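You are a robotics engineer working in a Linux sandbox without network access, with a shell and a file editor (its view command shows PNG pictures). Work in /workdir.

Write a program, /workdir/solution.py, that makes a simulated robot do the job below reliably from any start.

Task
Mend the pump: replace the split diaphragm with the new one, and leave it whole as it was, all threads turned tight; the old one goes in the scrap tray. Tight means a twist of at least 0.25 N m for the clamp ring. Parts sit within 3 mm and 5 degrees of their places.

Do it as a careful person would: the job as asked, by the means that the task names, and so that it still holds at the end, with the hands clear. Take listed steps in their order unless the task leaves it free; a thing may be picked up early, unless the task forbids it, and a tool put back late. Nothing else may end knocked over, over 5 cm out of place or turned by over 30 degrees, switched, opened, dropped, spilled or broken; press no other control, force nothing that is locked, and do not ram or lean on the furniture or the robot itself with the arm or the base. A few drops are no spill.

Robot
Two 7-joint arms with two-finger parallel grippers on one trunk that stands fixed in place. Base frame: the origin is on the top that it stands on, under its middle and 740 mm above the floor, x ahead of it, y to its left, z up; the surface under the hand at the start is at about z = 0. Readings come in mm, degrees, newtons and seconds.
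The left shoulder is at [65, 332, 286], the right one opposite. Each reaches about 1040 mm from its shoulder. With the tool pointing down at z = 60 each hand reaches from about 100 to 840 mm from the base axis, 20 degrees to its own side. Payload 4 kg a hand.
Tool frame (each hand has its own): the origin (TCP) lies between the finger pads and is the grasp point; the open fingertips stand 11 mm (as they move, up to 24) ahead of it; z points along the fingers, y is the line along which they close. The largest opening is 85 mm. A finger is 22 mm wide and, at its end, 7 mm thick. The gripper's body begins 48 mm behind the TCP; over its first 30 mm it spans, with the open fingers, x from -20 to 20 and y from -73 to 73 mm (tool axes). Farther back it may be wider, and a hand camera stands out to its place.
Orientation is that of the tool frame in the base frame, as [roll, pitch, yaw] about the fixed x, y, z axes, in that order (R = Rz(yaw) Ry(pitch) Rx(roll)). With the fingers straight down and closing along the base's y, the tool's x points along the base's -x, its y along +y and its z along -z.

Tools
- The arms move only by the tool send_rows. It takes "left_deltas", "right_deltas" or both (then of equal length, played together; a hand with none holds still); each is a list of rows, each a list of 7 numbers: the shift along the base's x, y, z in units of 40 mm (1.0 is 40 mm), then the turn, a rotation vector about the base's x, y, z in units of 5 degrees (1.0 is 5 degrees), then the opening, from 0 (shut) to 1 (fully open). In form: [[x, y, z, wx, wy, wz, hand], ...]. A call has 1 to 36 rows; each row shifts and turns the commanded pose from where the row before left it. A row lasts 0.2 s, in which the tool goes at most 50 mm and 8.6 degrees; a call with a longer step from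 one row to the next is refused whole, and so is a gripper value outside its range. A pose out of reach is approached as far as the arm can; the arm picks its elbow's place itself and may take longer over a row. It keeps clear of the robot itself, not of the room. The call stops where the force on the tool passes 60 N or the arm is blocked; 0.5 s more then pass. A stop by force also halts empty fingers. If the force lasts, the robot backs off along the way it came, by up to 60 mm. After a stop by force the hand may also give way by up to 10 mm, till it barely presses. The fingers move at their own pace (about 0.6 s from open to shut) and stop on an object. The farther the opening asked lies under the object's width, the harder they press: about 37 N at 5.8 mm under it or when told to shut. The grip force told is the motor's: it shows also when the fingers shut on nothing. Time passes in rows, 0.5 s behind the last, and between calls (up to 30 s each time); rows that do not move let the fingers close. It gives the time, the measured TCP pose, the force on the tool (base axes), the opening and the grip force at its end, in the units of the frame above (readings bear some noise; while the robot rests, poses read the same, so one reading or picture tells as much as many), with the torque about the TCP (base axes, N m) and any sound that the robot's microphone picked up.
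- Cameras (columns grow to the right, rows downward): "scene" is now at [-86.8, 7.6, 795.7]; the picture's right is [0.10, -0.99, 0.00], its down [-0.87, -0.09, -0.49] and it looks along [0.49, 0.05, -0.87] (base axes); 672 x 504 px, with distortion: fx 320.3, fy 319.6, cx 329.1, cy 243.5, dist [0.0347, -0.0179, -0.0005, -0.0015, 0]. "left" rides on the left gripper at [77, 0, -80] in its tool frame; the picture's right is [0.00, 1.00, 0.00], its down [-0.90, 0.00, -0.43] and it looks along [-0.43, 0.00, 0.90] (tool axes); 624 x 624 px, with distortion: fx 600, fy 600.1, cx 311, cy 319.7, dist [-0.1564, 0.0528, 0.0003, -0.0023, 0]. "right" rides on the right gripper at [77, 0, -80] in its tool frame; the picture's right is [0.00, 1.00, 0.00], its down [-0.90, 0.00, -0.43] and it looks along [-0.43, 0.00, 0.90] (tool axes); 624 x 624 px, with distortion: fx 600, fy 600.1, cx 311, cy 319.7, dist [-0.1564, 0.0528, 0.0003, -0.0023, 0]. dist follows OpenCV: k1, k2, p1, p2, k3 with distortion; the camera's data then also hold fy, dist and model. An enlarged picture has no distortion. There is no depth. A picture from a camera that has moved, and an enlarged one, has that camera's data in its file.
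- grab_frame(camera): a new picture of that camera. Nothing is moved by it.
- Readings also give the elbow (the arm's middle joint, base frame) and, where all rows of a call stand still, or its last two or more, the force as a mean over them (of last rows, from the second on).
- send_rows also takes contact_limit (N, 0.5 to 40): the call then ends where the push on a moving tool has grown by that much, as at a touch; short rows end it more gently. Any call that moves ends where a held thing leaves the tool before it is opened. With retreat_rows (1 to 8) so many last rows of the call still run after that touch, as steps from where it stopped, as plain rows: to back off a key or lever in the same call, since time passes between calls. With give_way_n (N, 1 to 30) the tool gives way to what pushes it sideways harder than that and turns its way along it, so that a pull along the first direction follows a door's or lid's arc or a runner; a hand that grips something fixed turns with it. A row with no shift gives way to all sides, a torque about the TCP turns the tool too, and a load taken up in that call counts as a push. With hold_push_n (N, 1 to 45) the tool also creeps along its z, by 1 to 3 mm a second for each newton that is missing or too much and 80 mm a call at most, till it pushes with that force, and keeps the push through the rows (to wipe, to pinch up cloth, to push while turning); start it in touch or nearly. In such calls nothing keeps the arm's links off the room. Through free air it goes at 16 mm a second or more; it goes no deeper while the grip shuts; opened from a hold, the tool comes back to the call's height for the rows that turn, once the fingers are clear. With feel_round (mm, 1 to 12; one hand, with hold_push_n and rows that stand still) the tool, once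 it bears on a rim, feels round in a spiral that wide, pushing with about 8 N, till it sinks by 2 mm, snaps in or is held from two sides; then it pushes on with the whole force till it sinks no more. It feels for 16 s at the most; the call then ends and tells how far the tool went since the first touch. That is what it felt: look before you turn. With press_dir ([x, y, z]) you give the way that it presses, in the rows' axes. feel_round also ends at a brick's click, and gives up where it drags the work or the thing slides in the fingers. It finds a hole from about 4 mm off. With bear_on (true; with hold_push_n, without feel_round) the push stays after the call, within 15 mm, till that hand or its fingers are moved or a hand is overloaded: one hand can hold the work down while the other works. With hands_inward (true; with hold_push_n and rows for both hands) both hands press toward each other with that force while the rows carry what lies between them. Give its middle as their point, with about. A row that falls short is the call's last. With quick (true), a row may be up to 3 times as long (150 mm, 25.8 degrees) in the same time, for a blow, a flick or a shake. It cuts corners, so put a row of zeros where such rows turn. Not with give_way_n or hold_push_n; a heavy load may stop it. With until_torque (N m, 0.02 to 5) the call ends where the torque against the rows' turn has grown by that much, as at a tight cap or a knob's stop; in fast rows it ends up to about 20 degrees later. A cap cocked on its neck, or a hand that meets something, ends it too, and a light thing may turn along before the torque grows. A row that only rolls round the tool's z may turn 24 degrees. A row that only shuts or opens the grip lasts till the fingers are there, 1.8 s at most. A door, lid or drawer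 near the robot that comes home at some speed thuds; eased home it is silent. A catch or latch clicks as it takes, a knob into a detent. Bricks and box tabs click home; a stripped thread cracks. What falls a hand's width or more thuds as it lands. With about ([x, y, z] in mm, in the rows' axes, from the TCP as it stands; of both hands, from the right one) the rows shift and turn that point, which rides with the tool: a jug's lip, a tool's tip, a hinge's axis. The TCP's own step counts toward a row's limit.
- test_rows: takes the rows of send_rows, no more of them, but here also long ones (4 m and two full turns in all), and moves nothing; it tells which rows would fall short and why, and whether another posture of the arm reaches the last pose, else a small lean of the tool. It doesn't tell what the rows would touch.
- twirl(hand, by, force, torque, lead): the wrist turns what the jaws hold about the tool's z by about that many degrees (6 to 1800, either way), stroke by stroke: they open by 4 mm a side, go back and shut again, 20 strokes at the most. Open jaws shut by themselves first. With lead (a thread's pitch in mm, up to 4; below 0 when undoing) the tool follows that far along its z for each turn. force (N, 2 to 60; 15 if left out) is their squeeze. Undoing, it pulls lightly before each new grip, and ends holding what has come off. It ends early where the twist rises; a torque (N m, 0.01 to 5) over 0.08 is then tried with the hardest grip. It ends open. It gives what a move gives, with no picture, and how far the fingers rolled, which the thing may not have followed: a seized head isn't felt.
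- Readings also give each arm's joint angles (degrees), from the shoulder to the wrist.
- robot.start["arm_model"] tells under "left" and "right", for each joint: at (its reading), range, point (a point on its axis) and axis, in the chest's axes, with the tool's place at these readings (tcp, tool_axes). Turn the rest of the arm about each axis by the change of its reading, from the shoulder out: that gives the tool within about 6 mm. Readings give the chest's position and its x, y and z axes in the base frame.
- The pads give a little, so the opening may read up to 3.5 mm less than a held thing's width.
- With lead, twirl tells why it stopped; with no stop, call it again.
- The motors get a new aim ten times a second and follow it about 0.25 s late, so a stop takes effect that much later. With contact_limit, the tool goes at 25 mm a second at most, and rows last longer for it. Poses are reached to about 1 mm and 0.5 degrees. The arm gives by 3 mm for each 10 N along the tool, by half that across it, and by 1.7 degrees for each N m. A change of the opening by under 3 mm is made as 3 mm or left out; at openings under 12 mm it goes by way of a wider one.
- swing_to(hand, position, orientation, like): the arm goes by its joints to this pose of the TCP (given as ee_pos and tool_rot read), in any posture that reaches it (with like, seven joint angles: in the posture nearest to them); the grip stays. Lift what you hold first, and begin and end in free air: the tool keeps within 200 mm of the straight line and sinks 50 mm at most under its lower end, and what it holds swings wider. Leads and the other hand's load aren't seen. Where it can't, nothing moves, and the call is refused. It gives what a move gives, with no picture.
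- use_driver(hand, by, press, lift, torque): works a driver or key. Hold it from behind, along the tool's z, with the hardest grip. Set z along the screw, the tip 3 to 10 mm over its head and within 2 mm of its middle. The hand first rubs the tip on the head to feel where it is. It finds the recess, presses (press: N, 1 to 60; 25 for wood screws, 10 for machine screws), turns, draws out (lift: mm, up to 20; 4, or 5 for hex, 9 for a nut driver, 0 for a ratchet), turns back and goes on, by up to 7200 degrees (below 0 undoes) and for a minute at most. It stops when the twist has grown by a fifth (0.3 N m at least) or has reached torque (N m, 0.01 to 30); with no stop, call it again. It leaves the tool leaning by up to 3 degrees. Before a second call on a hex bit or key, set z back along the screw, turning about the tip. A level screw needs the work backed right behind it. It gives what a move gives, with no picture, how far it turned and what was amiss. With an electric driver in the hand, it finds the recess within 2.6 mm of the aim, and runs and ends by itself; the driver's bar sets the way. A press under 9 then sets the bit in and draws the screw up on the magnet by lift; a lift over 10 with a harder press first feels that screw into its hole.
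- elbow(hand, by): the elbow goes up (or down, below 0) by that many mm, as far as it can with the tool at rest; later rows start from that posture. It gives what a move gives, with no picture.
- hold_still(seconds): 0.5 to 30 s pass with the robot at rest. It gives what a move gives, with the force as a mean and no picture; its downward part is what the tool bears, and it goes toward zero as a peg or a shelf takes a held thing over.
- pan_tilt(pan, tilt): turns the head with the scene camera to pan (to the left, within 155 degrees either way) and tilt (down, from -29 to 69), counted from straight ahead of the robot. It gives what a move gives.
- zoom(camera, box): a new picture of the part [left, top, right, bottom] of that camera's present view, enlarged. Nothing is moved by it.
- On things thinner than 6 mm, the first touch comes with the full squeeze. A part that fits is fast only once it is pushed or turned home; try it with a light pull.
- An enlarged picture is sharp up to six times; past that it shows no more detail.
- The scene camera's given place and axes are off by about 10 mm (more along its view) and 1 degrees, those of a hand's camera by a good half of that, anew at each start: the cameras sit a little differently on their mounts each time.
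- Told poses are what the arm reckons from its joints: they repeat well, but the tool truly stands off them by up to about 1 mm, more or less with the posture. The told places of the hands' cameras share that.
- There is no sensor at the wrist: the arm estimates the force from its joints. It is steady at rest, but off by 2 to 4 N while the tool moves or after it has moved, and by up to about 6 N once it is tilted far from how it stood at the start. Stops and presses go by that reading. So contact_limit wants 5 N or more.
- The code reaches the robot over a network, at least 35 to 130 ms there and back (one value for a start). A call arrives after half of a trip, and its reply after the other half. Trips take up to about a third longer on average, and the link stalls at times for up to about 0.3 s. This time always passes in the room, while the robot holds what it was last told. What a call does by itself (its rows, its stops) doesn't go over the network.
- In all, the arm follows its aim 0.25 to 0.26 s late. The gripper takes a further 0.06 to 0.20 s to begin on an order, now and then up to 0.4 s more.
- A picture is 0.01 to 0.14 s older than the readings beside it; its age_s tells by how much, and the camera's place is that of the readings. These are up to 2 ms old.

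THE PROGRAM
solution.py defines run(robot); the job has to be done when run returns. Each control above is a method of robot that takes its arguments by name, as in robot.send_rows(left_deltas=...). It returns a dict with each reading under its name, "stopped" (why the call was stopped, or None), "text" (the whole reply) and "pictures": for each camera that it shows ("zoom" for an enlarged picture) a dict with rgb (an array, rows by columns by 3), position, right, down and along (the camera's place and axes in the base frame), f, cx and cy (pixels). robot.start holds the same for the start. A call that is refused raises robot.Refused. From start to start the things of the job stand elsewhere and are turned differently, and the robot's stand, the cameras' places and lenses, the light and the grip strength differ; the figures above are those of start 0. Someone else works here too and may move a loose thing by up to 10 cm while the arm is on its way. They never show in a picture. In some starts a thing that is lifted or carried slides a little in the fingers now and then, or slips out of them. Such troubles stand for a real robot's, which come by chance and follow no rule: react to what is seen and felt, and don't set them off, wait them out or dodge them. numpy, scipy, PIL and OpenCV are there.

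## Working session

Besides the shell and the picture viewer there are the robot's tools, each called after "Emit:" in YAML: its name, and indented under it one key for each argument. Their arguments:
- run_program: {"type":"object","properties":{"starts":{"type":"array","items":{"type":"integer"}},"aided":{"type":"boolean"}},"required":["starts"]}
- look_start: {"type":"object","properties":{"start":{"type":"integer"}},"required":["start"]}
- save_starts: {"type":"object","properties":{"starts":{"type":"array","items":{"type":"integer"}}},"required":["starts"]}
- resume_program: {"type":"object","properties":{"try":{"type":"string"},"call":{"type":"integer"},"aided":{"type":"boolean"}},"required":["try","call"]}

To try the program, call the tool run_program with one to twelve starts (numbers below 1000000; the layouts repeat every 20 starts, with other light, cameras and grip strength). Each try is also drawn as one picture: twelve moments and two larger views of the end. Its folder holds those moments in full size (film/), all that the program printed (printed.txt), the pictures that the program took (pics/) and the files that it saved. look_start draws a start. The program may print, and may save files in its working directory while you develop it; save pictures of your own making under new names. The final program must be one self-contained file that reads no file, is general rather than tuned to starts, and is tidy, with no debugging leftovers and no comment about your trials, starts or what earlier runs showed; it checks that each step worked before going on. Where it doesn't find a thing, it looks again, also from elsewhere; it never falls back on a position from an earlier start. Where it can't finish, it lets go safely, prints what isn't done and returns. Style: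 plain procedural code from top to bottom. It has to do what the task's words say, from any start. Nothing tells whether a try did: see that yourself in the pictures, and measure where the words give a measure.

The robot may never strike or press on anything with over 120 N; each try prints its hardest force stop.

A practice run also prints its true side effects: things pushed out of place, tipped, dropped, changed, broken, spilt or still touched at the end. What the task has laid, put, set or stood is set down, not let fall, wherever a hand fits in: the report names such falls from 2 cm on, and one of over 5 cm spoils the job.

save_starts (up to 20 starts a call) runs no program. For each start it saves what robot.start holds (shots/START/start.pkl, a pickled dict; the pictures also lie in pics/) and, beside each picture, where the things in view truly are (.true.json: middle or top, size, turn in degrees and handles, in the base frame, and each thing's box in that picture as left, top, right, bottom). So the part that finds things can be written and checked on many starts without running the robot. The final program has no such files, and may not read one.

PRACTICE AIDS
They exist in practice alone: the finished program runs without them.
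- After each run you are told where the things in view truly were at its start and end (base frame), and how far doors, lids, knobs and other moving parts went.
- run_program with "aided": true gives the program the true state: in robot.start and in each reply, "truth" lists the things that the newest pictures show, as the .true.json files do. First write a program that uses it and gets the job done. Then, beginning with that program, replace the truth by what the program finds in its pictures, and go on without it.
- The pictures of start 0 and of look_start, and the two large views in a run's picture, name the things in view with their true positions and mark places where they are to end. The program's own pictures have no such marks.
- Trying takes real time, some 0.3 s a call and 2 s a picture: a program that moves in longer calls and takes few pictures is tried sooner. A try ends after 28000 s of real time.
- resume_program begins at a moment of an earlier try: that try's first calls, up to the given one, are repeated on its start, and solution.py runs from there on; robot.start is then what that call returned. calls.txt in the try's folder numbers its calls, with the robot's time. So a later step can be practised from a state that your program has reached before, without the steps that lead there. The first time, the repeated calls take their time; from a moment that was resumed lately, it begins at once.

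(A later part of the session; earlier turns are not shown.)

View /workdir/v/a.png

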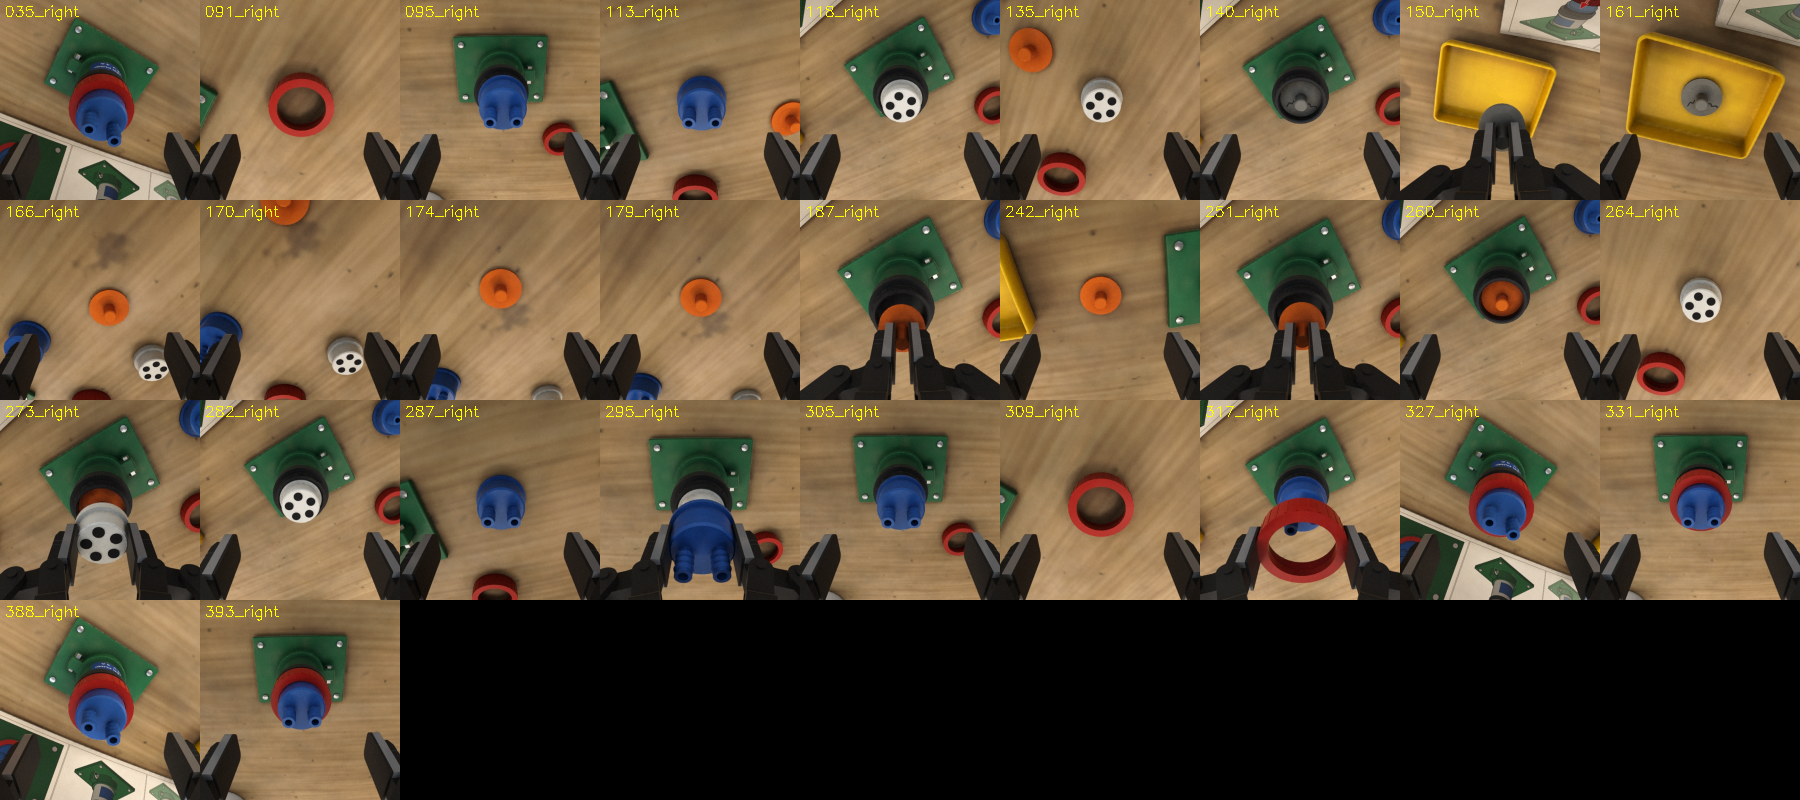

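View /workdir/v/b.png

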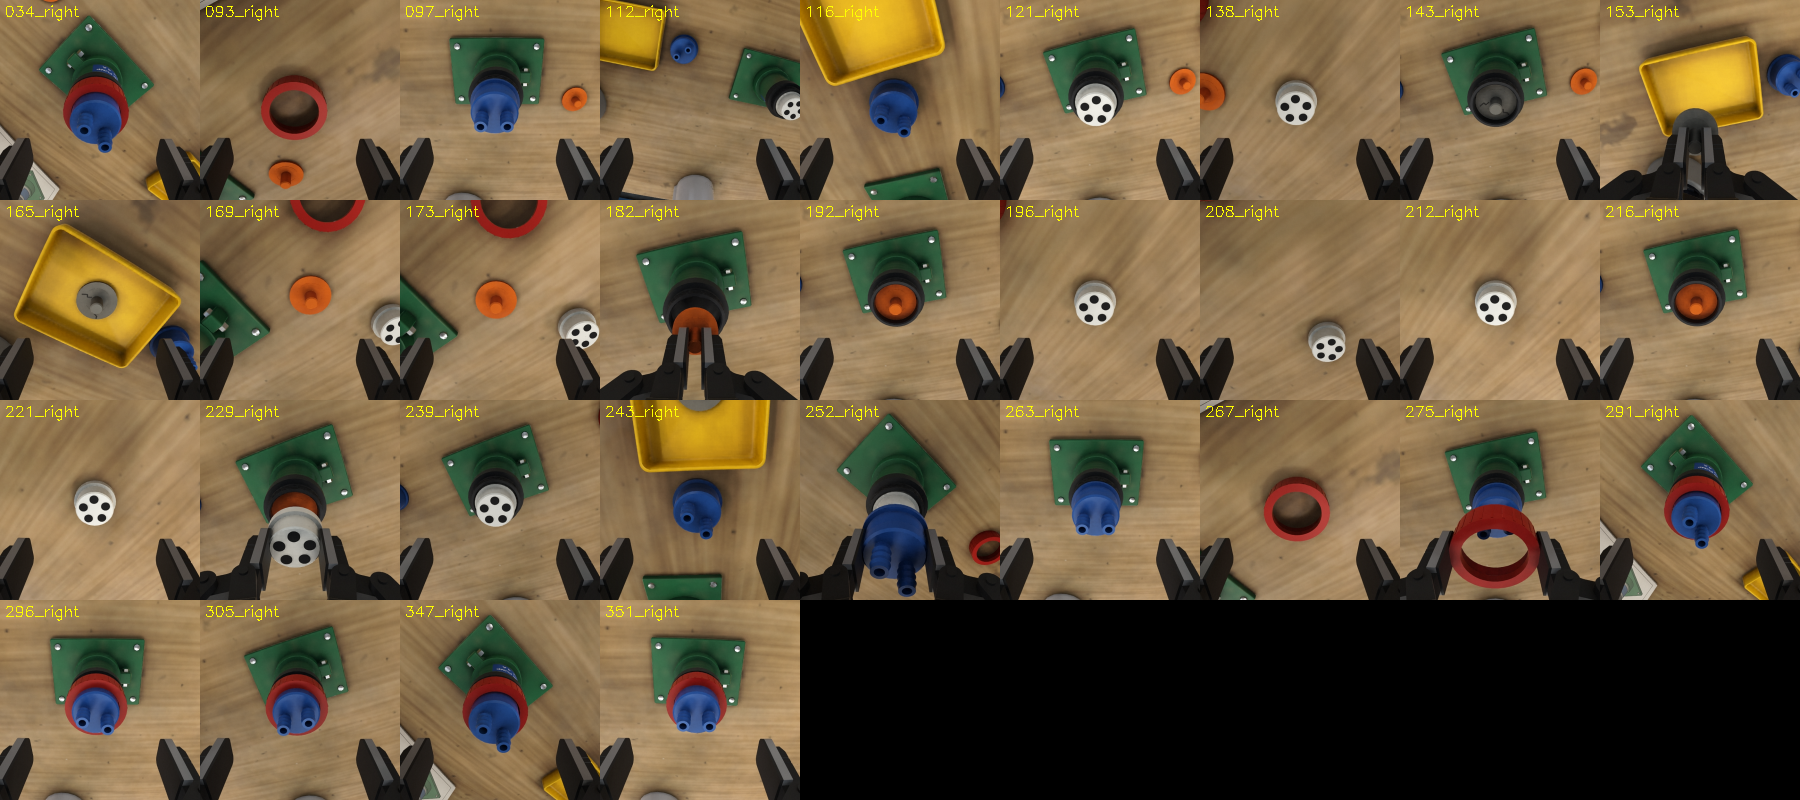

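View /workdir/v/c.png

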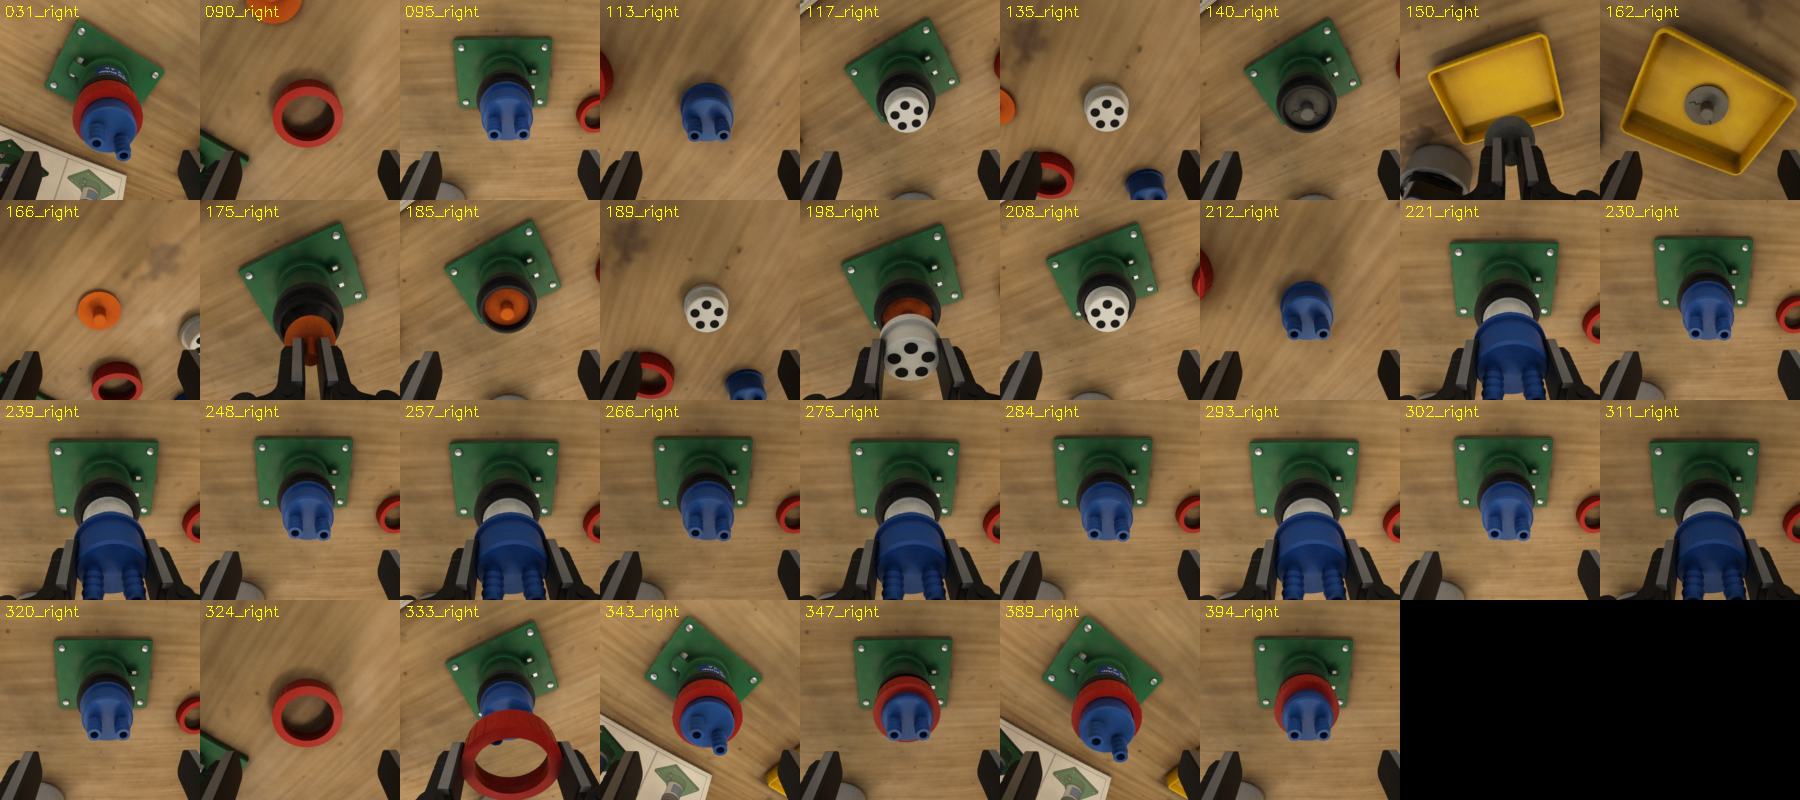

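```bash
cd /workdir; cp -r src src_v5; ./build.sh f_job.py z_dev.py; cat rep2.sh; cat ed.py; cat src/a_head.py; cat src/c_fit.py
```

```text
1701 ../solution.py
#!/bin/sh
for d in "$@"; do echo "== $d"; grep -E 'dev drop|^   !|False|FAILED|Stopped|Trying|solve_m|Trace|Error|dev |tilt ([1-9][0-9]+) |not clear' $d/dev.txt | grep -v "heard: thud" | sed -E 's/ fits \[.*//; s/; the commanded.*//; s/approached as far as the arm can//; s/ j \[.*//; s/ spin [-0-9.]+ T/ T/; s/ yaw [-0-9.]+//; s/ +/ /g' | cut -c1-150; done
def sub(path, old, new):
    s=open(path).read()
    assert s.count(old)==1, (path, old[:60], s.count(old))
    open(path,'w').write(s.replace(old,new))
def between(path, a, b, new):
    s=open(path).read()
    i=s.index(a); j=s.index(b,i)
    open(path,'w').write(s[:i]+new+s[j:])
A,B,C,D,E,F,Z=[f'/workdir/src/{n}.py' for n in ('a_head','b_see','c_fit','d_move','e_survey','f_job','z_dev')]
"""Mend the pump: take it apart, swap the diaphragm, and put it together again.

One arm does the job and the other is drawn out of its way. Lengths are in mm and angles
in degrees, in the base frame. A pose of the hand is [x, y, z, heading, lean]: the heading
is the side that its camera is on, and the lean tips the wrist toward that side. A part is
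told by its foot (the middle of its underside) and its turn.
"""
import cv2
import numpy as np
from scipy import ndimage
from scipy.optimize import least_squares
from scipy.spatial.transform import Rotation

RING, HEAD, BLOCK, TRAY = 'clamp ring', 'pump head', 'valve block', 'scrap tray'
OLD, NEW = 'split diaphragm', 'new diaphragm'
UNDER = {BLOCK: NEW, HEAD: BLOCK, RING: HEAD}
SELF, WALL = "the robot's own body", 'the wall'

# pieces: convex solids, each spanned by level circles (radius, height, x, y); bore: circles
# that one sees through; marks: dark spots on top; period: the turn after which it looks the same.
# width: between the pads; opening: to pass the fingers round it; hold: the TCP above the foot.
# rim: where along its axis a tipped part is pinched.
# seat, entry: the foot's height when it is home in the pump, and when it begins to go in.
DIAPHRAGM = dict(pieces=[[(20.3, 0), (20.3, 3)], [(6, 0), (6, 20)]], bore=[], marks=[], period=0,
                 radius=20.5, height=20, width=12, opening=19, hold=32, rim=1.5, seat=88, entry=100)
PARTS = {
    RING: dict(pieces=[[(29, 0), (29, 17), (28.6, 18)]], bore=[(21.8, 18), (21.8, 13), (25.4, 0)], marks=[], period=0,
               radius=29, height=18, width=58, opening=74, hold=22, rim=9, seat=98.6, entry=146),
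    HEAD: dict(pieces=[[(24, 0), (24, 4.7)], [(21.1, 0), (21.1, 23.5), (20, 25.2)]]
               + [[(4.8, 20, x), (4.8, 43, x), (4.3, 46, x)] for x in (-10.5, 10.5)],
               bore=[], marks=[(10.5, 0, 46), (-10.5, 0, 46)], period=180,
               radius=24, height=46, width=42, opening=62, hold=29, rim=7, seat=100, entry=115),
    BLOCK: dict(pieces=[[(20.5, 0), (20.5, 8)], [(17.5, 0), (17.5, 21), (16.5, 23)]], bore=[],
                marks=[(10.5 * np.cos(a), 10.5 * np.sin(a), 23) for a in np.radians(range(0, 360, 72))], period=72,
                radius=20.5, height=23, width=35, opening=55, hold=33.5, rim=8, seat=92, entry=108),
    OLD: DIAPHRAGM,
    NEW: DIAPHRAGM,
    TRAY: dict(pieces=[[(radius, height, x, y) for radius, height in ((7, 0), (10, 23), (9, 26))
                        for x in (-55, 55) for y in (-40, 40)]],
               bore=[], marks=[], period=180, radius=78, height=26),
}
TRAY_FLOOR = 4
BORE_RADIUS, BORE_RIM = 21.5, 100
BOLTS = np.array([(x, y, 10) for x in (-54, 54) for y in (-39, 39)], float)
THREAD_PITCH = 2
RING_TIGHT_FOOT, HEAD_TOP = 92, 146
TIGHT_TORQUE = 0.25
LEAFLET_HALF_WIDTH, LEAFLET_DEPTH, LEAFLET_TOP, LEAFLET_LEAN = 210, 193, 265, np.radians(30)

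SHOULDERS = {'left': np.array([65, 332, 286]), 'right': np.array([65, -332, 286])}
UPPER_ARM, FOREARM, WRIST_LENGTH = 420.8, 314.3, 309.5
REACH = (255, 705)
HAND_CAMERA, HAND_CAMERA_ALONG = np.array([77, 0, -80]), np.array([-0.43, 0, 0.9])
MOST_TWIST = 145
LEANS = (-60, 32)
STROKE = 120
TRIES = 8

arm = {}    # the working hand: its side, aim, opening, last reading and camera mount
world = {}  # what has been found: pump, leaflet, wall, bare bench
parts = {}  # each part's foot and turn where it was last seen


class GiveUp(Exception):
    """The job can't go on; the text tells why."""


# ---------------------------------------------------------------- geometry

def unit(angle):
    return np.array([np.cos(np.radians(angle)), np.sin(np.radians(angle))])


def angle_of(vector):
    return np.degrees(np.arctan2(vector[1], vector[0]))


def wrap(angle, period=360):
    return (angle + period / 2) % period - period / 2


def about_z(angle):
    return Rotation.from_euler('z', angle, degrees=True)


def circle(radius, height, x=0, y=0):
    return np.column_stack([unit(np.arange(0, 360, 7.5)).T * radius + [x, y], np.full(48, height)])


def distance(a, b):
    return np.linalg.norm(np.asarray(a)[..., :2] - np.asarray(b)[..., :2], axis=-1)


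# ---------------------------------------------------------------- measuring a part

def solids(name):
    """The part's convex pieces, each as the points of its circles."""
    return [np.vstack([circle(*rim) for rim in piece]) for piece in PARTS[name]['pieces']]


def points_of(name, foot, turn):
    return turn.apply(np.vstack(solids(name))) + foot


def middle_of(name, foot, turn):
    return foot + turn.apply([0, 0, PARTS[name]['height'] / 2])


def tilt_of(turn):
    return np.degrees(np.arccos(np.clip(turn.as_matrix()[2, 2], -1, 1)))


def spin_of(turn):
    return angle_of(turn.apply([1, 0, 0]))


def on_pump(name):
    return distance(parts[name]['foot'], world['pump']) < 45 and parts[name]['foot'][2] > 50


def flatten(view, points):
    seen = (points - view['centre']) @ view['axes']
    return seen[:, :2] / seen[:, 2:]


def dark_spots(view, near, scale):
    """Pixels at the middles of the round dark spots, 4 to 8 mm across, within a region."""
    size = int(11 * scale) | 1
    depth = cv2.morphologyEx(view['light'], cv2.MORPH_BLACKHAT, cv2.getStructuringElement(cv2.MORPH_ELLIPSE, (size, size)))
    found = []
    for pixels in blobs((depth > 0.7) & near, 6 * scale ** 2):
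        narrow, wide = 4 * np.sqrt(np.linalg.eigvalsh(np.cov(pixels.T))) / scale
        if narrow > 2.8 and wide < 10 and len(pixels) > 0.72 * narrow * wide * scale ** 2:
            found.append(pixels.mean(0))
    return np.reshape(found, (-1, 2))


def evidence(view, name, middle, collar=None):
    """The outline and the marks of the part that shows about there, as undistorted image points.

    collar is the height of the pump's rim, if the part stands in it and is partly hidden by it.
    """
    shape = PARTS[name]
    away = np.linalg.norm(middle - view['centre'])
    scale = view['lens'][0, 0] / away
    column, row = project(view, middle)
    rows, columns = np.indices(view['light'].shape)
    radii = np.hypot(columns - column, rows - row) / (shape['radius'] * scale)
    hidden = view['fingers'] | leaflet_mask(view) if name in (BLOCK, OLD) else view['fingers']  # these don't show on paper
    coloured = view['masks'][name] & ~hidden & (radii < 2.3)
    if name == OLD and distance(middle, world['pump']) < 45:
        coloured &= view['light'] > -0.7  # the sheen on the pump's rim is a darker grey
    patch = np.zeros(radii.shape, bool)
    for pixels in blobs(ndimage.binary_opening(coloured, iterations=2), 25 * scale ** 2):
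        if np.median(radii[pixels[:, 1], pixels[:, 0]]) < 1.5:
            patch[pixels[:, 1], pixels[:, 0]] = True
    patch |= ndimage.binary_closing(patch, iterations=3)
    holes = ndimage.binary_fill_holes(patch | hidden) & ~patch & ~hidden
    patch |= holes & ~ndimage.binary_opening(holes, iterations=6) if shape['bore'] else holes
    shown = ~ndimage.binary_dilation(hidden, iterations=3, border_value=1) & (radii < 2.2)
    if name == RING:
        shown &= ~ndimage.binary_dilation(view['masks'][HEAD], iterations=8)
    edges = np.vstack([np.argwhere((patch[:, 1:] != patch[:, :-1]) & shown[:, 1:])[:, ::-1] + [0.5, 0],
                       np.argwhere((patch[1:] != patch[:-1]) & shown[1:])[:, ::-1] + [0, 0.5]])
    if name != RING and collar is not None:
        edges = edges[abs(distance(on_level(view, edges, collar), world['pump']) - BORE_RADIUS) > 1.8]
    edges = edges[np.linspace(0, len(edges) - 1, 160 if len(edges) > 60 else 0).astype(int)]
    marks = dark_spots(view, (radii < 1.6) & ~view['fingers'], scale) if shape['marks'] else np.zeros((0, 2))
    if not len(edges) and len(marks) < 3:
        return None
    return dict(view=view, away=away, outline=undistort(view, edges), marks=undistort(view, marks), mark_pixels=marks)


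def outline_gaps(seen, name, foot, turn):
    """How far each point of the outline lies outside the part's silhouette, were it there."""
    ways = circle(1, 0)[:, :2].T
    extents = seen['outline'] @ ways
    matrix = seen.get('squash', np.eye(3)) @ turn.as_matrix()

    def outside(points):
        return (extents - (flatten(seen['view'], points @ matrix.T + foot) @ ways).max(0)).max(1)

    gaps = np.min([outside(points) for points in solids(name)], 0)
    if PARTS[name]['bore']:
        gaps = np.maximum(gaps, -np.max([outside(circle(*rim)) for rim in PARTS[name]['bore']], 0))
    return gaps * seen['away']


def mark_gaps(seen, name, foot, turn):
    """The offset of each spot that was seen from the nearest of the part's marks."""
    if not len(seen['marks']):
        return np.zeros((0, 2))
    offsets = seen['marks'][:, None] - flatten(seen['view'], turn.apply(PARTS[name]['marks']) + foot)
    nearest = np.linalg.norm(offsets, axis=2).argmin(1)
    return offsets[np.arange(len(offsets)), nearest] * seen['away']


def softened(gaps, scale):
    """Gaps whose squares grow only slowly beyond the scale, so that stray points count little."""
    return np.sign(gaps) * np.sqrt(np.log1p((gaps / scale) ** 2)) * scale


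def fit_part(name, sights, foot, turn, firmness):
    """The part's foot and turn near the guess, with the shares of its outline and marks that fit.

    firmness holds the height and the tilt to the guess.
    """
    hold = np.array([0.01, 0.01, firmness, firmness / 3, firmness / 3, 0.01])

    def placed(change):
        return foot + change[:3], Rotation.from_rotvec(change[3:], degrees=True) * turn

    def misfit(change, scale):
        pose = placed(change)
        return np.concatenate([change * hold] + [softened(outline_gaps(seen, name, *pose), scale) for seen in sights]
                              + [4 * softened(mark_gaps(seen, name, *pose).ravel(), scale) for seen in sights])

    change = np.zeros(6)
    for scale in (4, 1, 0.3):
        change = least_squares(misfit, change, args=(scale,), ftol=1e-4, max_nfev=25).x
    pose = placed(change)
    gaps = np.concatenate([outline_gaps(seen, name, *pose) for seen in sights])
    outline = np.sum(abs(gaps) < 0.6 + PARTS[name]['radius'] / 60) / max(1, len(gaps))
    marks = np.mean([(np.linalg.norm(mark_gaps(seen, name, *pose), axis=1) < 1.2).sum() for seen in sights])
    return dict(foot=pose[0], turn=pose[1], outline=outline, marks=marks / max(1, len(PARTS[name]['marks'])))


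def goodness(found):
    return found['outline'] + found['marks'] / 2


def fit_upright(name, view, foot, spin):
    """The fit of the part standing at that height, with the spin nearest to the given one, or None."""
    period = PARTS[name]['period']
    collar = None
    if foot[2] > 50:
        collar = parts[RING]['foot'][2] + PARTS[RING]['height'] if on_pump(RING) else BORE_RIM
    seen = evidence(view, name, foot + [0, 0, PARTS[name]['height'] / 2], collar)
    if not seen:
        return None
    shares = (0, -1 / 3, 1 / 3) if period else (0,)
    best = max((fit_part(name, [seen], foot, about_z(spin + share * period), 30) for share in shares), key=goodness)
    best['turn'] = about_z(spin + (wrap(spin_of(best['turn']) - spin, period) if period else 0))
    return best


def crossing(sights):
    """The point nearest to the rays through the middles of the outlines."""
    across, targets = [], []
    for seen in sights:
        points = seen['outline'] if len(seen['outline']) else seen['marks']
        ray = seen['view']['axes'] @ np.r_[(points.min(0) + points.max(0)) / 2, 1]
        across.append(np.eye(3) - np.outer(ray, ray) / (ray @ ray))
        targets.append(across[-1] @ seen['view']['centre'])
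    return np.linalg.lstsq(np.vstack(across), np.concatenate(targets), rcond=None)[0]


def fit_any_way(name, views, middle):
    """The fit of the part, however it lies, to views from several sides, or None."""
    for _ in range(2):
        sights = [seen for seen in (evidence(view, name, middle) for view in views) if seen]
        if len(sights) < 2:
            return None
        middle = crossing(sights)

    def placed(turn):
        return middle - turn.apply([0, 0, PARTS[name]['height'] / 2]), turn

    def misfit(turn):
        return sum(np.sum(softened(outline_gaps(seen, name, *placed(turn)), 2) ** 2) for seen in sights)

    spins = range(0, PARTS[name]['period'] or 1, 36)
    fits = []
    for tilt in (0, 45, 90, 110, 140, 180):
        turns = Rotation.from_euler('ZYZ', [(way, tilt, spin) for way in range(0, 360, 20) for spin in spins], degrees=True)
        fits.append(fit_part(name, sights, *placed(min(turns, key=misfit)), 0.01))
    highest_support = 150 if distance(middle, world['pump']) < 45 else 35
    fits = [fit for fit in fits if -5 < points_of(name, fit['foot'], fit['turn'])[:, 2].min() < highest_support]
    return max(fits, key=lambda fit: goodness(fit) - 0.05 * (10 < tilt_of(fit['turn']) < 85), default=None)
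```

Emit:
run_program:
  starts: [1002,1014,1021]
  aided: true

```text
start 1002: the program ran to its end; ended at 500 s after 302 calls; force stops 0; side effects: none; picture: runs/046_start1002/film.png
truly, at the start (base frame, mm): new diaphragm middle [488.0, -369.0, 10.0], turned -27.0 degrees; pump head middle [332.0, -233.0, 123.0], turned -45.0 degrees; clamp ring middle [332.0, -233.0, 101.0], turned -45.0 degrees; scrap tray inside top [163.0, -21.0, 4.0], turned -45.0 degrees; pump leaflet middle [558.0, -123.0, 133.0], turned -43.0 degrees
truly, at the end (base frame, mm): pump head middle [332.0, -233.0, 123.0], turned -45.0 degrees; clamp ring middle [332.0, -233.0, 101.0], turned 55.0 degrees; split diaphragm middle [163.0, -21.0, 14.0], turned -32.0 degrees; scrap tray inside top [163.0, -21.0, 4.0], turned -45.0 degrees; pump leaflet middle [558.0, -123.0, 133.0], turned -43.0 degrees; scrap tray middle [163.0, -21.0, 13.0], turned -45.0 degrees
The pump is mended; the clamp ring was tightened with 0.98 N m.
calls 302 pics 35 clock 499.6 real 574

start 1014: the program ran to its end; ended at 479 s after 279 calls; force stops 0; side effects: none; picture: runs/046_start1014/film.png
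truly, at the start (base frame, mm): new diaphragm middle [350.0, -284.0, 10.0], turned 42.0 degrees; pump head middle [270.0, -150.0, 123.0], turned -90.0 degrees; clamp ring middle [270.0, -150.0, 101.0], turned -90.0 degrees; scrap tray inside top [300.0, 120.0, 4.0], turned -90.0 degrees; pump leaflet middle [530.0, -26.0, 133.0], turned -96.0 degrees; scrap tray middle [300.0, 120.0, 13.0], turned -90.0 degrees
truly, at the end (base frame, mm): pump head middle [270.0, -150.0, 123.0], turned -89.0 degrees; clamp ring middle [270.0, -150.0, 101.0], turned 19.0 degrees; split diaphragm middle [301.0, 120.0, 14.0], turned -73.0 degrees; scrap tray inside top [300.0, 120.0, 4.0], turned -90.0 degrees; pump leaflet middle [530.0, -26.0, 133.0], turned -96.0 degrees; scrap tray middle [300.0, 120.0, 13.0], turned -90.0 degrees; fuse block middle [325.0, 688.0, 9.0], turned -90.0 degrees
The pump is mended; the clamp ring was tightened with 0.84 N m.
calls 279 pics 32 clock 479.1 real 541

start 1021: the program ran to its end; ended at 450 s after 278 calls; force stops 0; side effects: none; picture: runs/046_start1021/film.png
truly, at the start (base frame, mm): new diaphragm middle [537.0, -424.0, 10.0], turned 16.0 degrees; pump head middle [403.0, -233.0, 123.0], turned -45.0 degrees; clamp ring middle [403.0, -233.0, 101.0], turned -45.0 degrees; scrap tray inside top [233.0, -21.0, 4.0], turned -45.0 degrees; pump leaflet middle [500.0, -30.0, 133.0], turned -40.0 degrees; scrap tray middle [233.0, -21.0, 13.0], turned -45.0 degrees
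truly, at the end (base frame, mm): pump head middle [403.0, -234.0, 123.0], turned -45.0 degrees; clamp ring middle [403.0, -233.0, 101.0], turned 68.0 degrees; split diaphragm middle [234.0, -22.0, 14.0], turned 1.0 degrees; scrap tray inside top [233.0, -21.0, 4.0], turned -45.0 degrees; pump leaflet middle [500.0, -30.0, 133.0], turned -40.0 degrees; scrap tray middle [233.0, -21.0, 13.0], turned -45.0 degrees
The pump is mended; the clamp ring was tightened with 0.73 N m.
calls 278 pics 32 clock 450.0 real 537
```

```bash
cd /workdir; cat > solution.py <<'E'
import numpy as np
def run(robot):
    print(robot.start['text'][:1500])
    r = robot.grab_frame(camera='right')
    for t in r.get('truth') or []:
        print(t if not isinstance(t, dict) else {k: t[k] for k in t if k in ('name', 'centre', 'yaw', 'tilt', 'foot_top_z')})
E
cat runs/045_start1021/calls.txt | awk '{printf "%s:%s:%s ", $1,$2,$4} END {print ""}' | sed 's/send_rows/S/g; s/test_rows/t/g; s/grab_frame/G/g' | cut -c1200-2700; grep -E "check_load|lower |locate" runs/046_start1002/dev.txt | cut -c1-230
```

```text
 114:198.3:t 115:198.4:t 116:202.5:S 117:202.6:G 118:202.7:t 119:204.1:S 120:206.7:S 121:207.8:S 122:209.2:S 123:209.3:t 124:209.3:t 125:213.5:S 126:213.5:G 127:213.9:t 128:214.0:t 129:215.9:S 130:218.9:S 131:220.2:S 132:221.4:S 133:222.9:S 134:223.0:t 135:223.1:t 136:224.6:S 137:224.7:G 138:224.9:t 139:224.9:t 140:231.5:S 141:231.5:G 142:231.7:t 143:231.8:t 144:233.3:S 145:233.3:G 146:233.5:t 147:233.6:t 148:235.5:S 149:235.5:G 150:235.7:t 151:235.8:t 152:237.3:S 153:237.3:G 154:237.5:t 155:239.0:S 156:241.3:S 157:242.4:S 158:243.8:S 159:243.8:t 160:248.2:S 161:248.2:G 162:249.5:S 163:251.2:S 164:252.0:S 165:252.9:S 166:254.7:S 167:255.4:S 168:256.4:S 169:257.9:S 170:258.6:S 171:259.5:S 172:261.0:S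 173:261.8:S 174:262.7:S 175:264.3:S 176:265.0:S 177:265.9:S 178:267.4:S 179:268.1:S 180:269.1:S 181:270.2:S 182:271.0:S 183:271.9:S 184:273.3:S 185:274.1:S 186:275.0:S 187:276.3:S 188:277.0:S 189:278.0:S 190:279.6:S 191:280.3:S 192:281.3:S 193:282.8:S 194:283.5:S 195:284.5:S 196:286.0:S 197:286.7:S 198:287.7:S 199:288.9:S 200:289.6:S 201:290.9:S 202:291.1:t 203:291.1:t 204:294.5:S 205:297.3:S 206:298.6:S 207:299.8:S 208:301.1:S 209:301.2:t 210:301.3:t 211:302.8:S 212:302.9:G 213:303.0:t 214:304.5:S 215:306.8:S 216:308.0:S 217:309.3:S 218:309.4:t 219:312.7:S 220:312.7:G 221:314.0:S 222:316.7:S 223:317.9:S 224:319.0:S 225:320.5:S 226:320.6:t 227:320.7:t 228:322.2:S 229:322.3:G 230:322.5:t 231:322.5:t 232:326.7:S 233:326.7:G 234:327.0:t 235:327.9:S 236:330.3:S 237:331.6:S 238:332.9:S 
[27|7] locate clamp ring [ 331.5 -234.    92. ] tilt 0 fit 0.95 m0.0 | err [-0.5 -1.   0. ] spin 0.0 T tilt 0 z 92.0 yaw -45.0
[64|7] lower clamp ring True foot [  58.2 -146.8   -0.1] F [-1.  -0.5  1. ] at [-0.6 -0.2]
[71|8] locate clamp ring [ 389.3 -379.9    0. ] tilt 0 fit 1.00 m0.0 | err [-1.7  1.1  0. ] spin 0.0 T tilt 0 z 0.0 yaw 36.0
[75|9] locate pump head [ 331.1 -233.5  100. ] tilt 0 fit 0.89 m1.0 | err [-0.9 -0.5  0. ] spin -0.1 T tilt 0 z 100.0 yaw -45.0
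[84|9] lower pump head True foot [  -1.1 -246.5    0.2] F [-1.1 -1.   3.8] at [0.  0.1]
[91|10] locate pump head [ 330.  -479.7    0. ] tilt 0 fit 1.00 m1.0 | err [-1.   0.3  0. ] spin 0.0 T tilt 0 z 0.0 yaw -104.0
[95|11] locate valve block [ 330.3 -233.6   92. ] tilt 0 fit 0.99 m1.0 | err [-1.7 -0.6 -0.5] spin -0.0 T tilt 0 z 92.0 yaw -45.0
[104|11] lower valve block True foot [ 119.4 -236.9    0.2] F [-1.4 -0.8  1.1] at [ 0.5 -0.2]
[111|12] locate valve block [ 450.7 -470.     0. ] tilt 0 fit 0.91 m1.0 | err [-1.3  1.  -0.5] spin 0.1 T tilt 0 z 0.0 yaw -89.0
[115|13] locate split diaphragm [ 331.1 -233.4   88. ] tilt 0 fit -1.00 m-1.0 | err [-0.9 -0.4  0. ] spin 0.0 T tilt 0 z 88.0 yaw -45.0
[124|14] locate scrap tray [162.1 -21.9   0. ] tilt 0 fit 0.78 m0.0 | err [-0.9 -0.9  0. ] spin -0.7 T tilt 0 z 0.0 yaw -45.0
[128|14] lower split diaphragm True foot [-169.2  211.2    3.7] F [ 0.3 -0.2  2. ] at [-0.1 -0.3]
[135|15] locate split diaphragm [161.8 -23.1   4. ] tilt 0 fit 1.00 m0.0 | err [-1.2 -2.1 -0. ] spin 0.0 T tilt 0 z 4.0 yaw -32.0
[139|16] locate new diaphragm [ 486.1 -367.9    0. ] tilt 0 fit 1.00 m0.0 | err [-1.9  1.1  0. ] spin 0.0 T tilt 0 z 0.0 yaw -27.0
[147|17] check_load new diaphragm True [-0.2  0.  32.2] tilt 0.1 fits [(1.0, 0.0, 0.1), (1.0, 0.0, 4.7)] [1.9 0.4 3.1] | err [-1.8 -0.3 -0.3] spin 0.0 T tilt 0 z 114.0 yaw -1.0
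[149|17] lower new diaphragm True foot [ 0.4  0.3 88.1] F [ 0.2 -0.1  2.2] at [0.4 0.3]
[156|18] locate new diaphragm [ 330.7 -232.7   88. ] tilt 0 fit 1.00 m0.0 | err [-2.3  0.3  0. ] spin 0.0 T tilt 0 z 88.0 yaw -1.0
[160|19] locate valve block [ 450.7 -470.     0. ] tilt 0 fit 0.91 m1.0 | err [-1.3  1.  -0.5] spin 0.1 T tilt 0 z 0.0 yaw -89.0
[168|20] check_load valve block True [-0.6  0.2 32.9] tilt 0.3 fits [(1.0, 1.0, 0.3), (1.0, 1.0, 0.5)] [0.2 0.1 0.3] | err [-1.7 -0.6 -0.2] spin -0.3 T tilt 0 z 122.0 yaw -45.0
[170|20] lower valve block True foot [ 0.3  0.  92.4] F [ 0.5 -0.3  1.1] at [0.5 0.1]
[177|21] locate valve block [ 330.9 -233.3   92. ] tilt 0 fit 1.00 m1.0 | err [-2.1 -0.3 -0.5] spin -0.4 T tilt 0 z 92.0 yaw -45.0
[185|23] locate pump head [ 271.7 -518.7    0. ] tilt 0 fit 1.00 m1.0 | err [-1.3  1.3  0. ] spin -0.6 T tilt 0 z 0.0 yaw -103.0
[193|24] check_load pump head True [ 0.2 -0.4 28.5] tilt 0.4 fits [(0.99, 0.0, 0.4), (1.0, 0.0, 3.4)] [-0.1 -0.   0.8] | err [-0.5  0.3  0.3] spin 5.3 T tilt 0 z 129.0 yaw -45.0
[195|24] lower pump head True foot [  0.   0. 100.] F [-1.5 -0.3  1.9] at [0.2 0. ]
[202|25] locate pump head [ 331.3 -234.   100. ] tilt 0 fit 0.84 m1.0 | err [-1.7 -0.   0. ] spin -0.5 T tilt 0 z 100.0 yaw -50.0
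[210|26] check_load pump head True [ 0.7  0.1 28.9] tilt 0.5 fits [(1.0, 0.0, 0.5), (1.0, 0.0, 2.1)] [0.2 0.2 1. ] | err [-0.6  0.   0.2] spin -2.7 T tilt 0 z 129.0 yaw -45.0
[212|26] lower pump head True foot [ -0.1  -0.  100.3] F [-1.4 -1.2  0.6] at [0.1 0. ]
[219|27] locate pump head [ 330.3 -233.5  100. ] tilt 0 fit 0.88 m1.0 | err [-0.7  0.5  0. ] spin -0.5 T tilt 0 z 100.0 yaw -42.0
[223|28] locate clamp ring [ 389.3 -380.4    0. ] tilt 0 fit 1.00 m0.0 | err [-1.7  0.6  0. ] spin 0.0 T tilt 0 z 0.0 yaw 36.0
[231|29] check_load clamp ring True [-0.9 -0.3 21.7] tilt 1.8 fits [(1.0, 0.0, 1.8), (1.0, 0.0, 1.9)] [0.5 0.2 0.6] | err [-1.7 -0.2 -0.2] spin 0.0 T tilt 0 z 160.0 yaw 65.0
[233|29] lower clamp ring True foot [-0.3  0.1 98.3] F [-0.1 -0.8  2.3] at [-0.2  0.1]
[240|30] locate clamp ring [ 331.5 -234.1   98.6] tilt 0 fit 0.98 m0.0 | err [-0.5 -1.1  0.6] spin 0.0 T tilt 0 z 98.0 yaw 66.0
[244|31] locate pump head [ 331.  -233.4  100. ] tilt 0 fit 0.91 m1.0 | err [-2.  -0.4  0. ] spin 0.9 T tilt 0 z 100.0 yaw -43.0
[253|32] locate pump head [ 331.  -233.6  100. ] tilt 0 fit 0.84 m1.0 | err [-1.  -0.6  0. ] spin -1.1 T tilt 0 z 100.0 yaw -45.0
[295|33] locate clamp ring [ 331.6 -233.8   92. ] tilt 0 fit 0.92 m0.0 | err [-0.4 -0.8  0. ] spin 0.0 T tilt 0 z 92.0 yaw 55.0
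[299|34] locate pump head [ 331.  -233.7  100. ] tilt 0 fit 0.71 m1.0 | err [-1.  -0.7  0. ] spin -0.6 T tilt 0 z 100.0 yaw -45.0
```

Emit:
resume_program:
  try: "runs/045_start1014"
  call: 129
  aided: true

```text
start 1014: the program ran to its end; ended at 239 s after 1 calls; force stops 0; side effects: pump diaphragm split was dropped, not set down; picture: runs/047_start1014/film.png
truly, at the start (base frame, mm): new diaphragm middle [350.0, -284.0, 10.0], turned 42.0 degrees; pump head middle [270.0, -150.0, 123.0], turned -90.0 degrees; clamp ring middle [270.0, -150.0, 101.0], turned -90.0 degrees; scrap tray inside top [300.0, 120.0, 4.0], turned -90.0 degrees; pump leaflet middle [530.0, -26.0, 133.0], turned -96.0 degrees; scrap tray middle [300.0, 120.0, 13.0], turned -90.0 degrees
truly, at the end (base frame, mm): new diaphragm middle [350.0, -284.0, 10.0], turned 42.0 degrees; valve block middle [341.0, -19.0, 12.0], turned -87.0 degrees; pump head middle [251.0, -20.0, 23.0], turned -46.0 degrees; clamp ring middle [360.0, -390.0, 9.0], turned -25.0 degrees; split diaphragm middle [291.0, 112.0, 14.0], turned -72.0 degrees; scrap tray inside top [300.0, 120.0, 4.0], turned -90.0 degrees; scrap tray middle [300.0, 120.0, 13.0], turned -90.0 degrees; pump leaflet middle [530.0, -26.0, 133.0], turned -96.0 degrees; fuse block middle [325.0, 688.0, 9.0], turned -90.0 degrees
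clock: 238.8
left_ee_pos: [256.0, 523.1, 390.0]
left_tool_rot: [-179.9, -0.1, -90.2]
left_ft_force: [0.9, -0.4, 1.2]
left_moment: [0.04, -0.2, -0.05]
left_finger_gap: 85.2
left_grasp_force: 0.1
left_joint angles: [-8.8, -7.4, 31.0, 97.2, 3.7, 89.2, 129.8]
left_elbow: [9.1, 328.2, 704.1]
right_ee_pos: [289.2, 109.4, 140.8]
right_tool_rot: [179.5, -0.1, 63.0]
right_ft_force: [-0.6, 0.1, 0.9]
right_moment: [-0.05, 0.02, -0.08]
right_finger_gap: 0.0
right_grasp_force: 30.1
right_joint angles: [38.3, 41.5, -41.1, 89.7, 30.6, 60.4, -24.7]
right_elbow: [281.0, -164.0, 604.0]
right joints allow a turn about the tool's z of: [230.0, -230.0]
chest position: [0.0, 0.0, 285.9]
chest axes: [[1.0, 0.0, 0.0], [0.0, 1.0, 0.0], [0.0, 0.0, 1.0]]
head pan, tilt: [-8.6, 61.9]
heard: thud
stopped in row 14 (right hand): the held thing left the tool; the commanded pose is now the measured one
{'name': 'new diaphragm', 'centre': [350.0, -284.0, 10.0], 'yaw': 42.0, 'tilt': 0, 'foot_top_z': [0.0, 20.0]}
{'name': 'valve block', 'centre': [341.0, -19.0, 12.0], 'yaw': -87.0, 'tilt': 0, 'foot_top_z': [0.0, 23.0]}
{'name': 'pump head', 'centre': [251.0, -20.0, 23.0], 'yaw': -46.0, 'tilt': 0, 'foot_top_z': [0.0, 46.0]}
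{'name': 'clamp ring', 'centre': [360.0, -390.0, 9.0], 'yaw': -25.0, 'tilt': 0, 'foot_top_z': [0.0, 18.0]}
{'name': 'split diaphragm', 'centre': [291.0, 112.0, 14.0], 'yaw': -72.0, 'tilt': 0, 'foot_top_z': [4.0, 24.0]}
{'name': 'scrap tray inside', 'yaw': -90.0}
{'name': 'scrap tray', 'centre': [300.0, 120.0, 13.0], 'yaw': -90.0, 'tilt': 0, 'foot_top_z': [0.0, 26.0]}
{'name': 'pump leaflet', 'centre': [530.0, -26.0, 133.0], 'yaw': -96.0, 'tilt': 0, 'foot_top_z': [0.0, 265.0]}
{'name': 'fuse block', 'centre': [325.0, 688.0, 9.0], 'yaw': -90.0, 'tilt': 0, 'foot_top_z': [0.0, 17.0]}
```

Emit:
resume_program:
  try: "runs/045_start1021"
  call: 163
  aided: true

```text
start 1021: the program ran to its end; ended at 251 s after 1 calls; force stops 0; side effects: pump diaphragm is still touched; picture: runs/048_start1021/film.png
truly, at the start (base frame, mm): new diaphragm middle [537.0, -424.0, 10.0], turned 16.0 degrees; pump head middle [403.0, -233.0, 123.0], turned -45.0 degrees; clamp ring middle [403.0, -233.0, 101.0], turned -45.0 degrees; scrap tray inside top [233.0, -21.0, 4.0], turned -45.0 degrees; pump leaflet middle [500.0, -30.0, 133.0], turned -40.0 degrees; scrap tray middle [233.0, -21.0, 13.0], turned -45.0 degrees
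truly, at the end (base frame, mm): new diaphragm middle [404.0, -234.0, 108.0], turned 36.0 degrees; valve block middle [470.0, -470.0, 12.0], turned -79.0 degrees; pump head middle [509.0, -331.0, 23.0], turned -60.0 degrees; clamp ring middle [389.0, -391.0, 9.0], turned 47.0 degrees; split diaphragm middle [234.0, -21.0, 14.0], turned 2.0 degrees; scrap tray inside top [233.0, -21.0, 4.0], turned -45.0 degrees; pump leaflet middle [500.0, -30.0, 133.0], turned -40.0 degrees; scrap tray middle [233.0, -21.0, 13.0], turned -45.0 degrees
clock: 251.2
left_ee_pos: [309.8, 218.4, 390.1]
left_tool_rot: [180.0, -0.1, -160.2]
left_ft_force: [0.7, -0.2, -0.7]
left_moment: [0.07, -0.12, -0.17]
left_finger_gap: 85.0
left_grasp_force: 0.0
left_joint angles: [27.0, -5.6, 2.9, 96.5, 0.2, 89.2, 136.1]
left_elbow: [25.9, 353.1, 705.0]
right_ee_pos: [404.4, -233.3, 129.1]
right_tool_rot: [-179.9, 0.0, 16.3]
right_ft_force: [-2.5, 1.9, -0.3]
right_moment: [-0.27, -0.36, 0.13]
right_finger_gap: 10.1
right_grasp_force: 27.2
right_joint angles: [8.0, 21.9, -9.6, 117.8, 5.4, 40.7, -4.7]
right_elbow: [214.9, -313.8, 677.0]
right joints allow a turn about the tool's z of: [250.0, -250.0]
chest position: [-0.1, 0.0, 285.7]
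chest axes: [[1.0, 0.0, 0.0], [0.0, 1.0, 0.0], [0.0, 0.0, 1.0]]
head pan, tilt: [-34.7, 63.7]
stopped in row 6 (right hand): the force on the tool changed by as much as was asked; the commanded pose now lies on the row's line, as far along as the tool got
{'name': 'new diaphragm', 'centre': [404.0, -234.0, 108.0], 'yaw': 36.0, 'tilt': 4, 'foot_top_z': [96.0, 120.0]}
{'name': 'pump head', 'centre': [509.0, -331.0, 23.0], 'yaw': -60.0, 'tilt': 0, 'foot_top_z': [0.0, 46.0]}
{'name': 'clamp ring', 'centre': [389.0, -391.0, 9.0], 'yaw': 47.0, 'tilt': 0, 'foot_top_z': [0.0, 18.0]}
{'name': 'scrap tray inside', 'yaw': -45.0}
{'name': 'pump leaflet', 'centre': [500.0, -30.0, 133.0], 'yaw': -40.0, 'tilt': 0, 'foot_top_z': [0.0, 265.0]}
{'name': 'scrap tray', 'centre': [233.0, -21.0, 13.0], 'yaw': -45.0, 'tilt': 0, 'foot_top_z': [0.0, 26.0]}
```

```bash
cd /workdir; p=runs/045_start1021/pics; python3 mont.py v/a.png 3 560 $p/179_right.png $p/187_right.png $p/251_right.png;  for n in 166 170 174 179 187 242 251; do python3 -c "
import json;j=json.load(open('$p/${n}_right.json'));print($n,[round(x,1) for x in j['position']],[round(x,2) for x in j['along']])"; done
```

```text
166 [631.9, -421.0, 166.4] [-0.43, 0.02, -0.9]
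170 [620.2, -428.8, 167.0] [-0.43, 0.02, -0.9]
174 [701.3, -421.7, 165.7] [-0.43, 0.02, -0.9]
179 [711.2, -422.2, 165.9] [-0.43, 0.02, -0.9]
187 [476.8, -212.0, 224.6] [-0.41, -0.12, -0.9]
242 [372.6, -96.7, 166.6] [-0.35, -0.25, -0.9]
251 [476.8, -211.6, 226.7] [-0.41, -0.13, -0.9]
```

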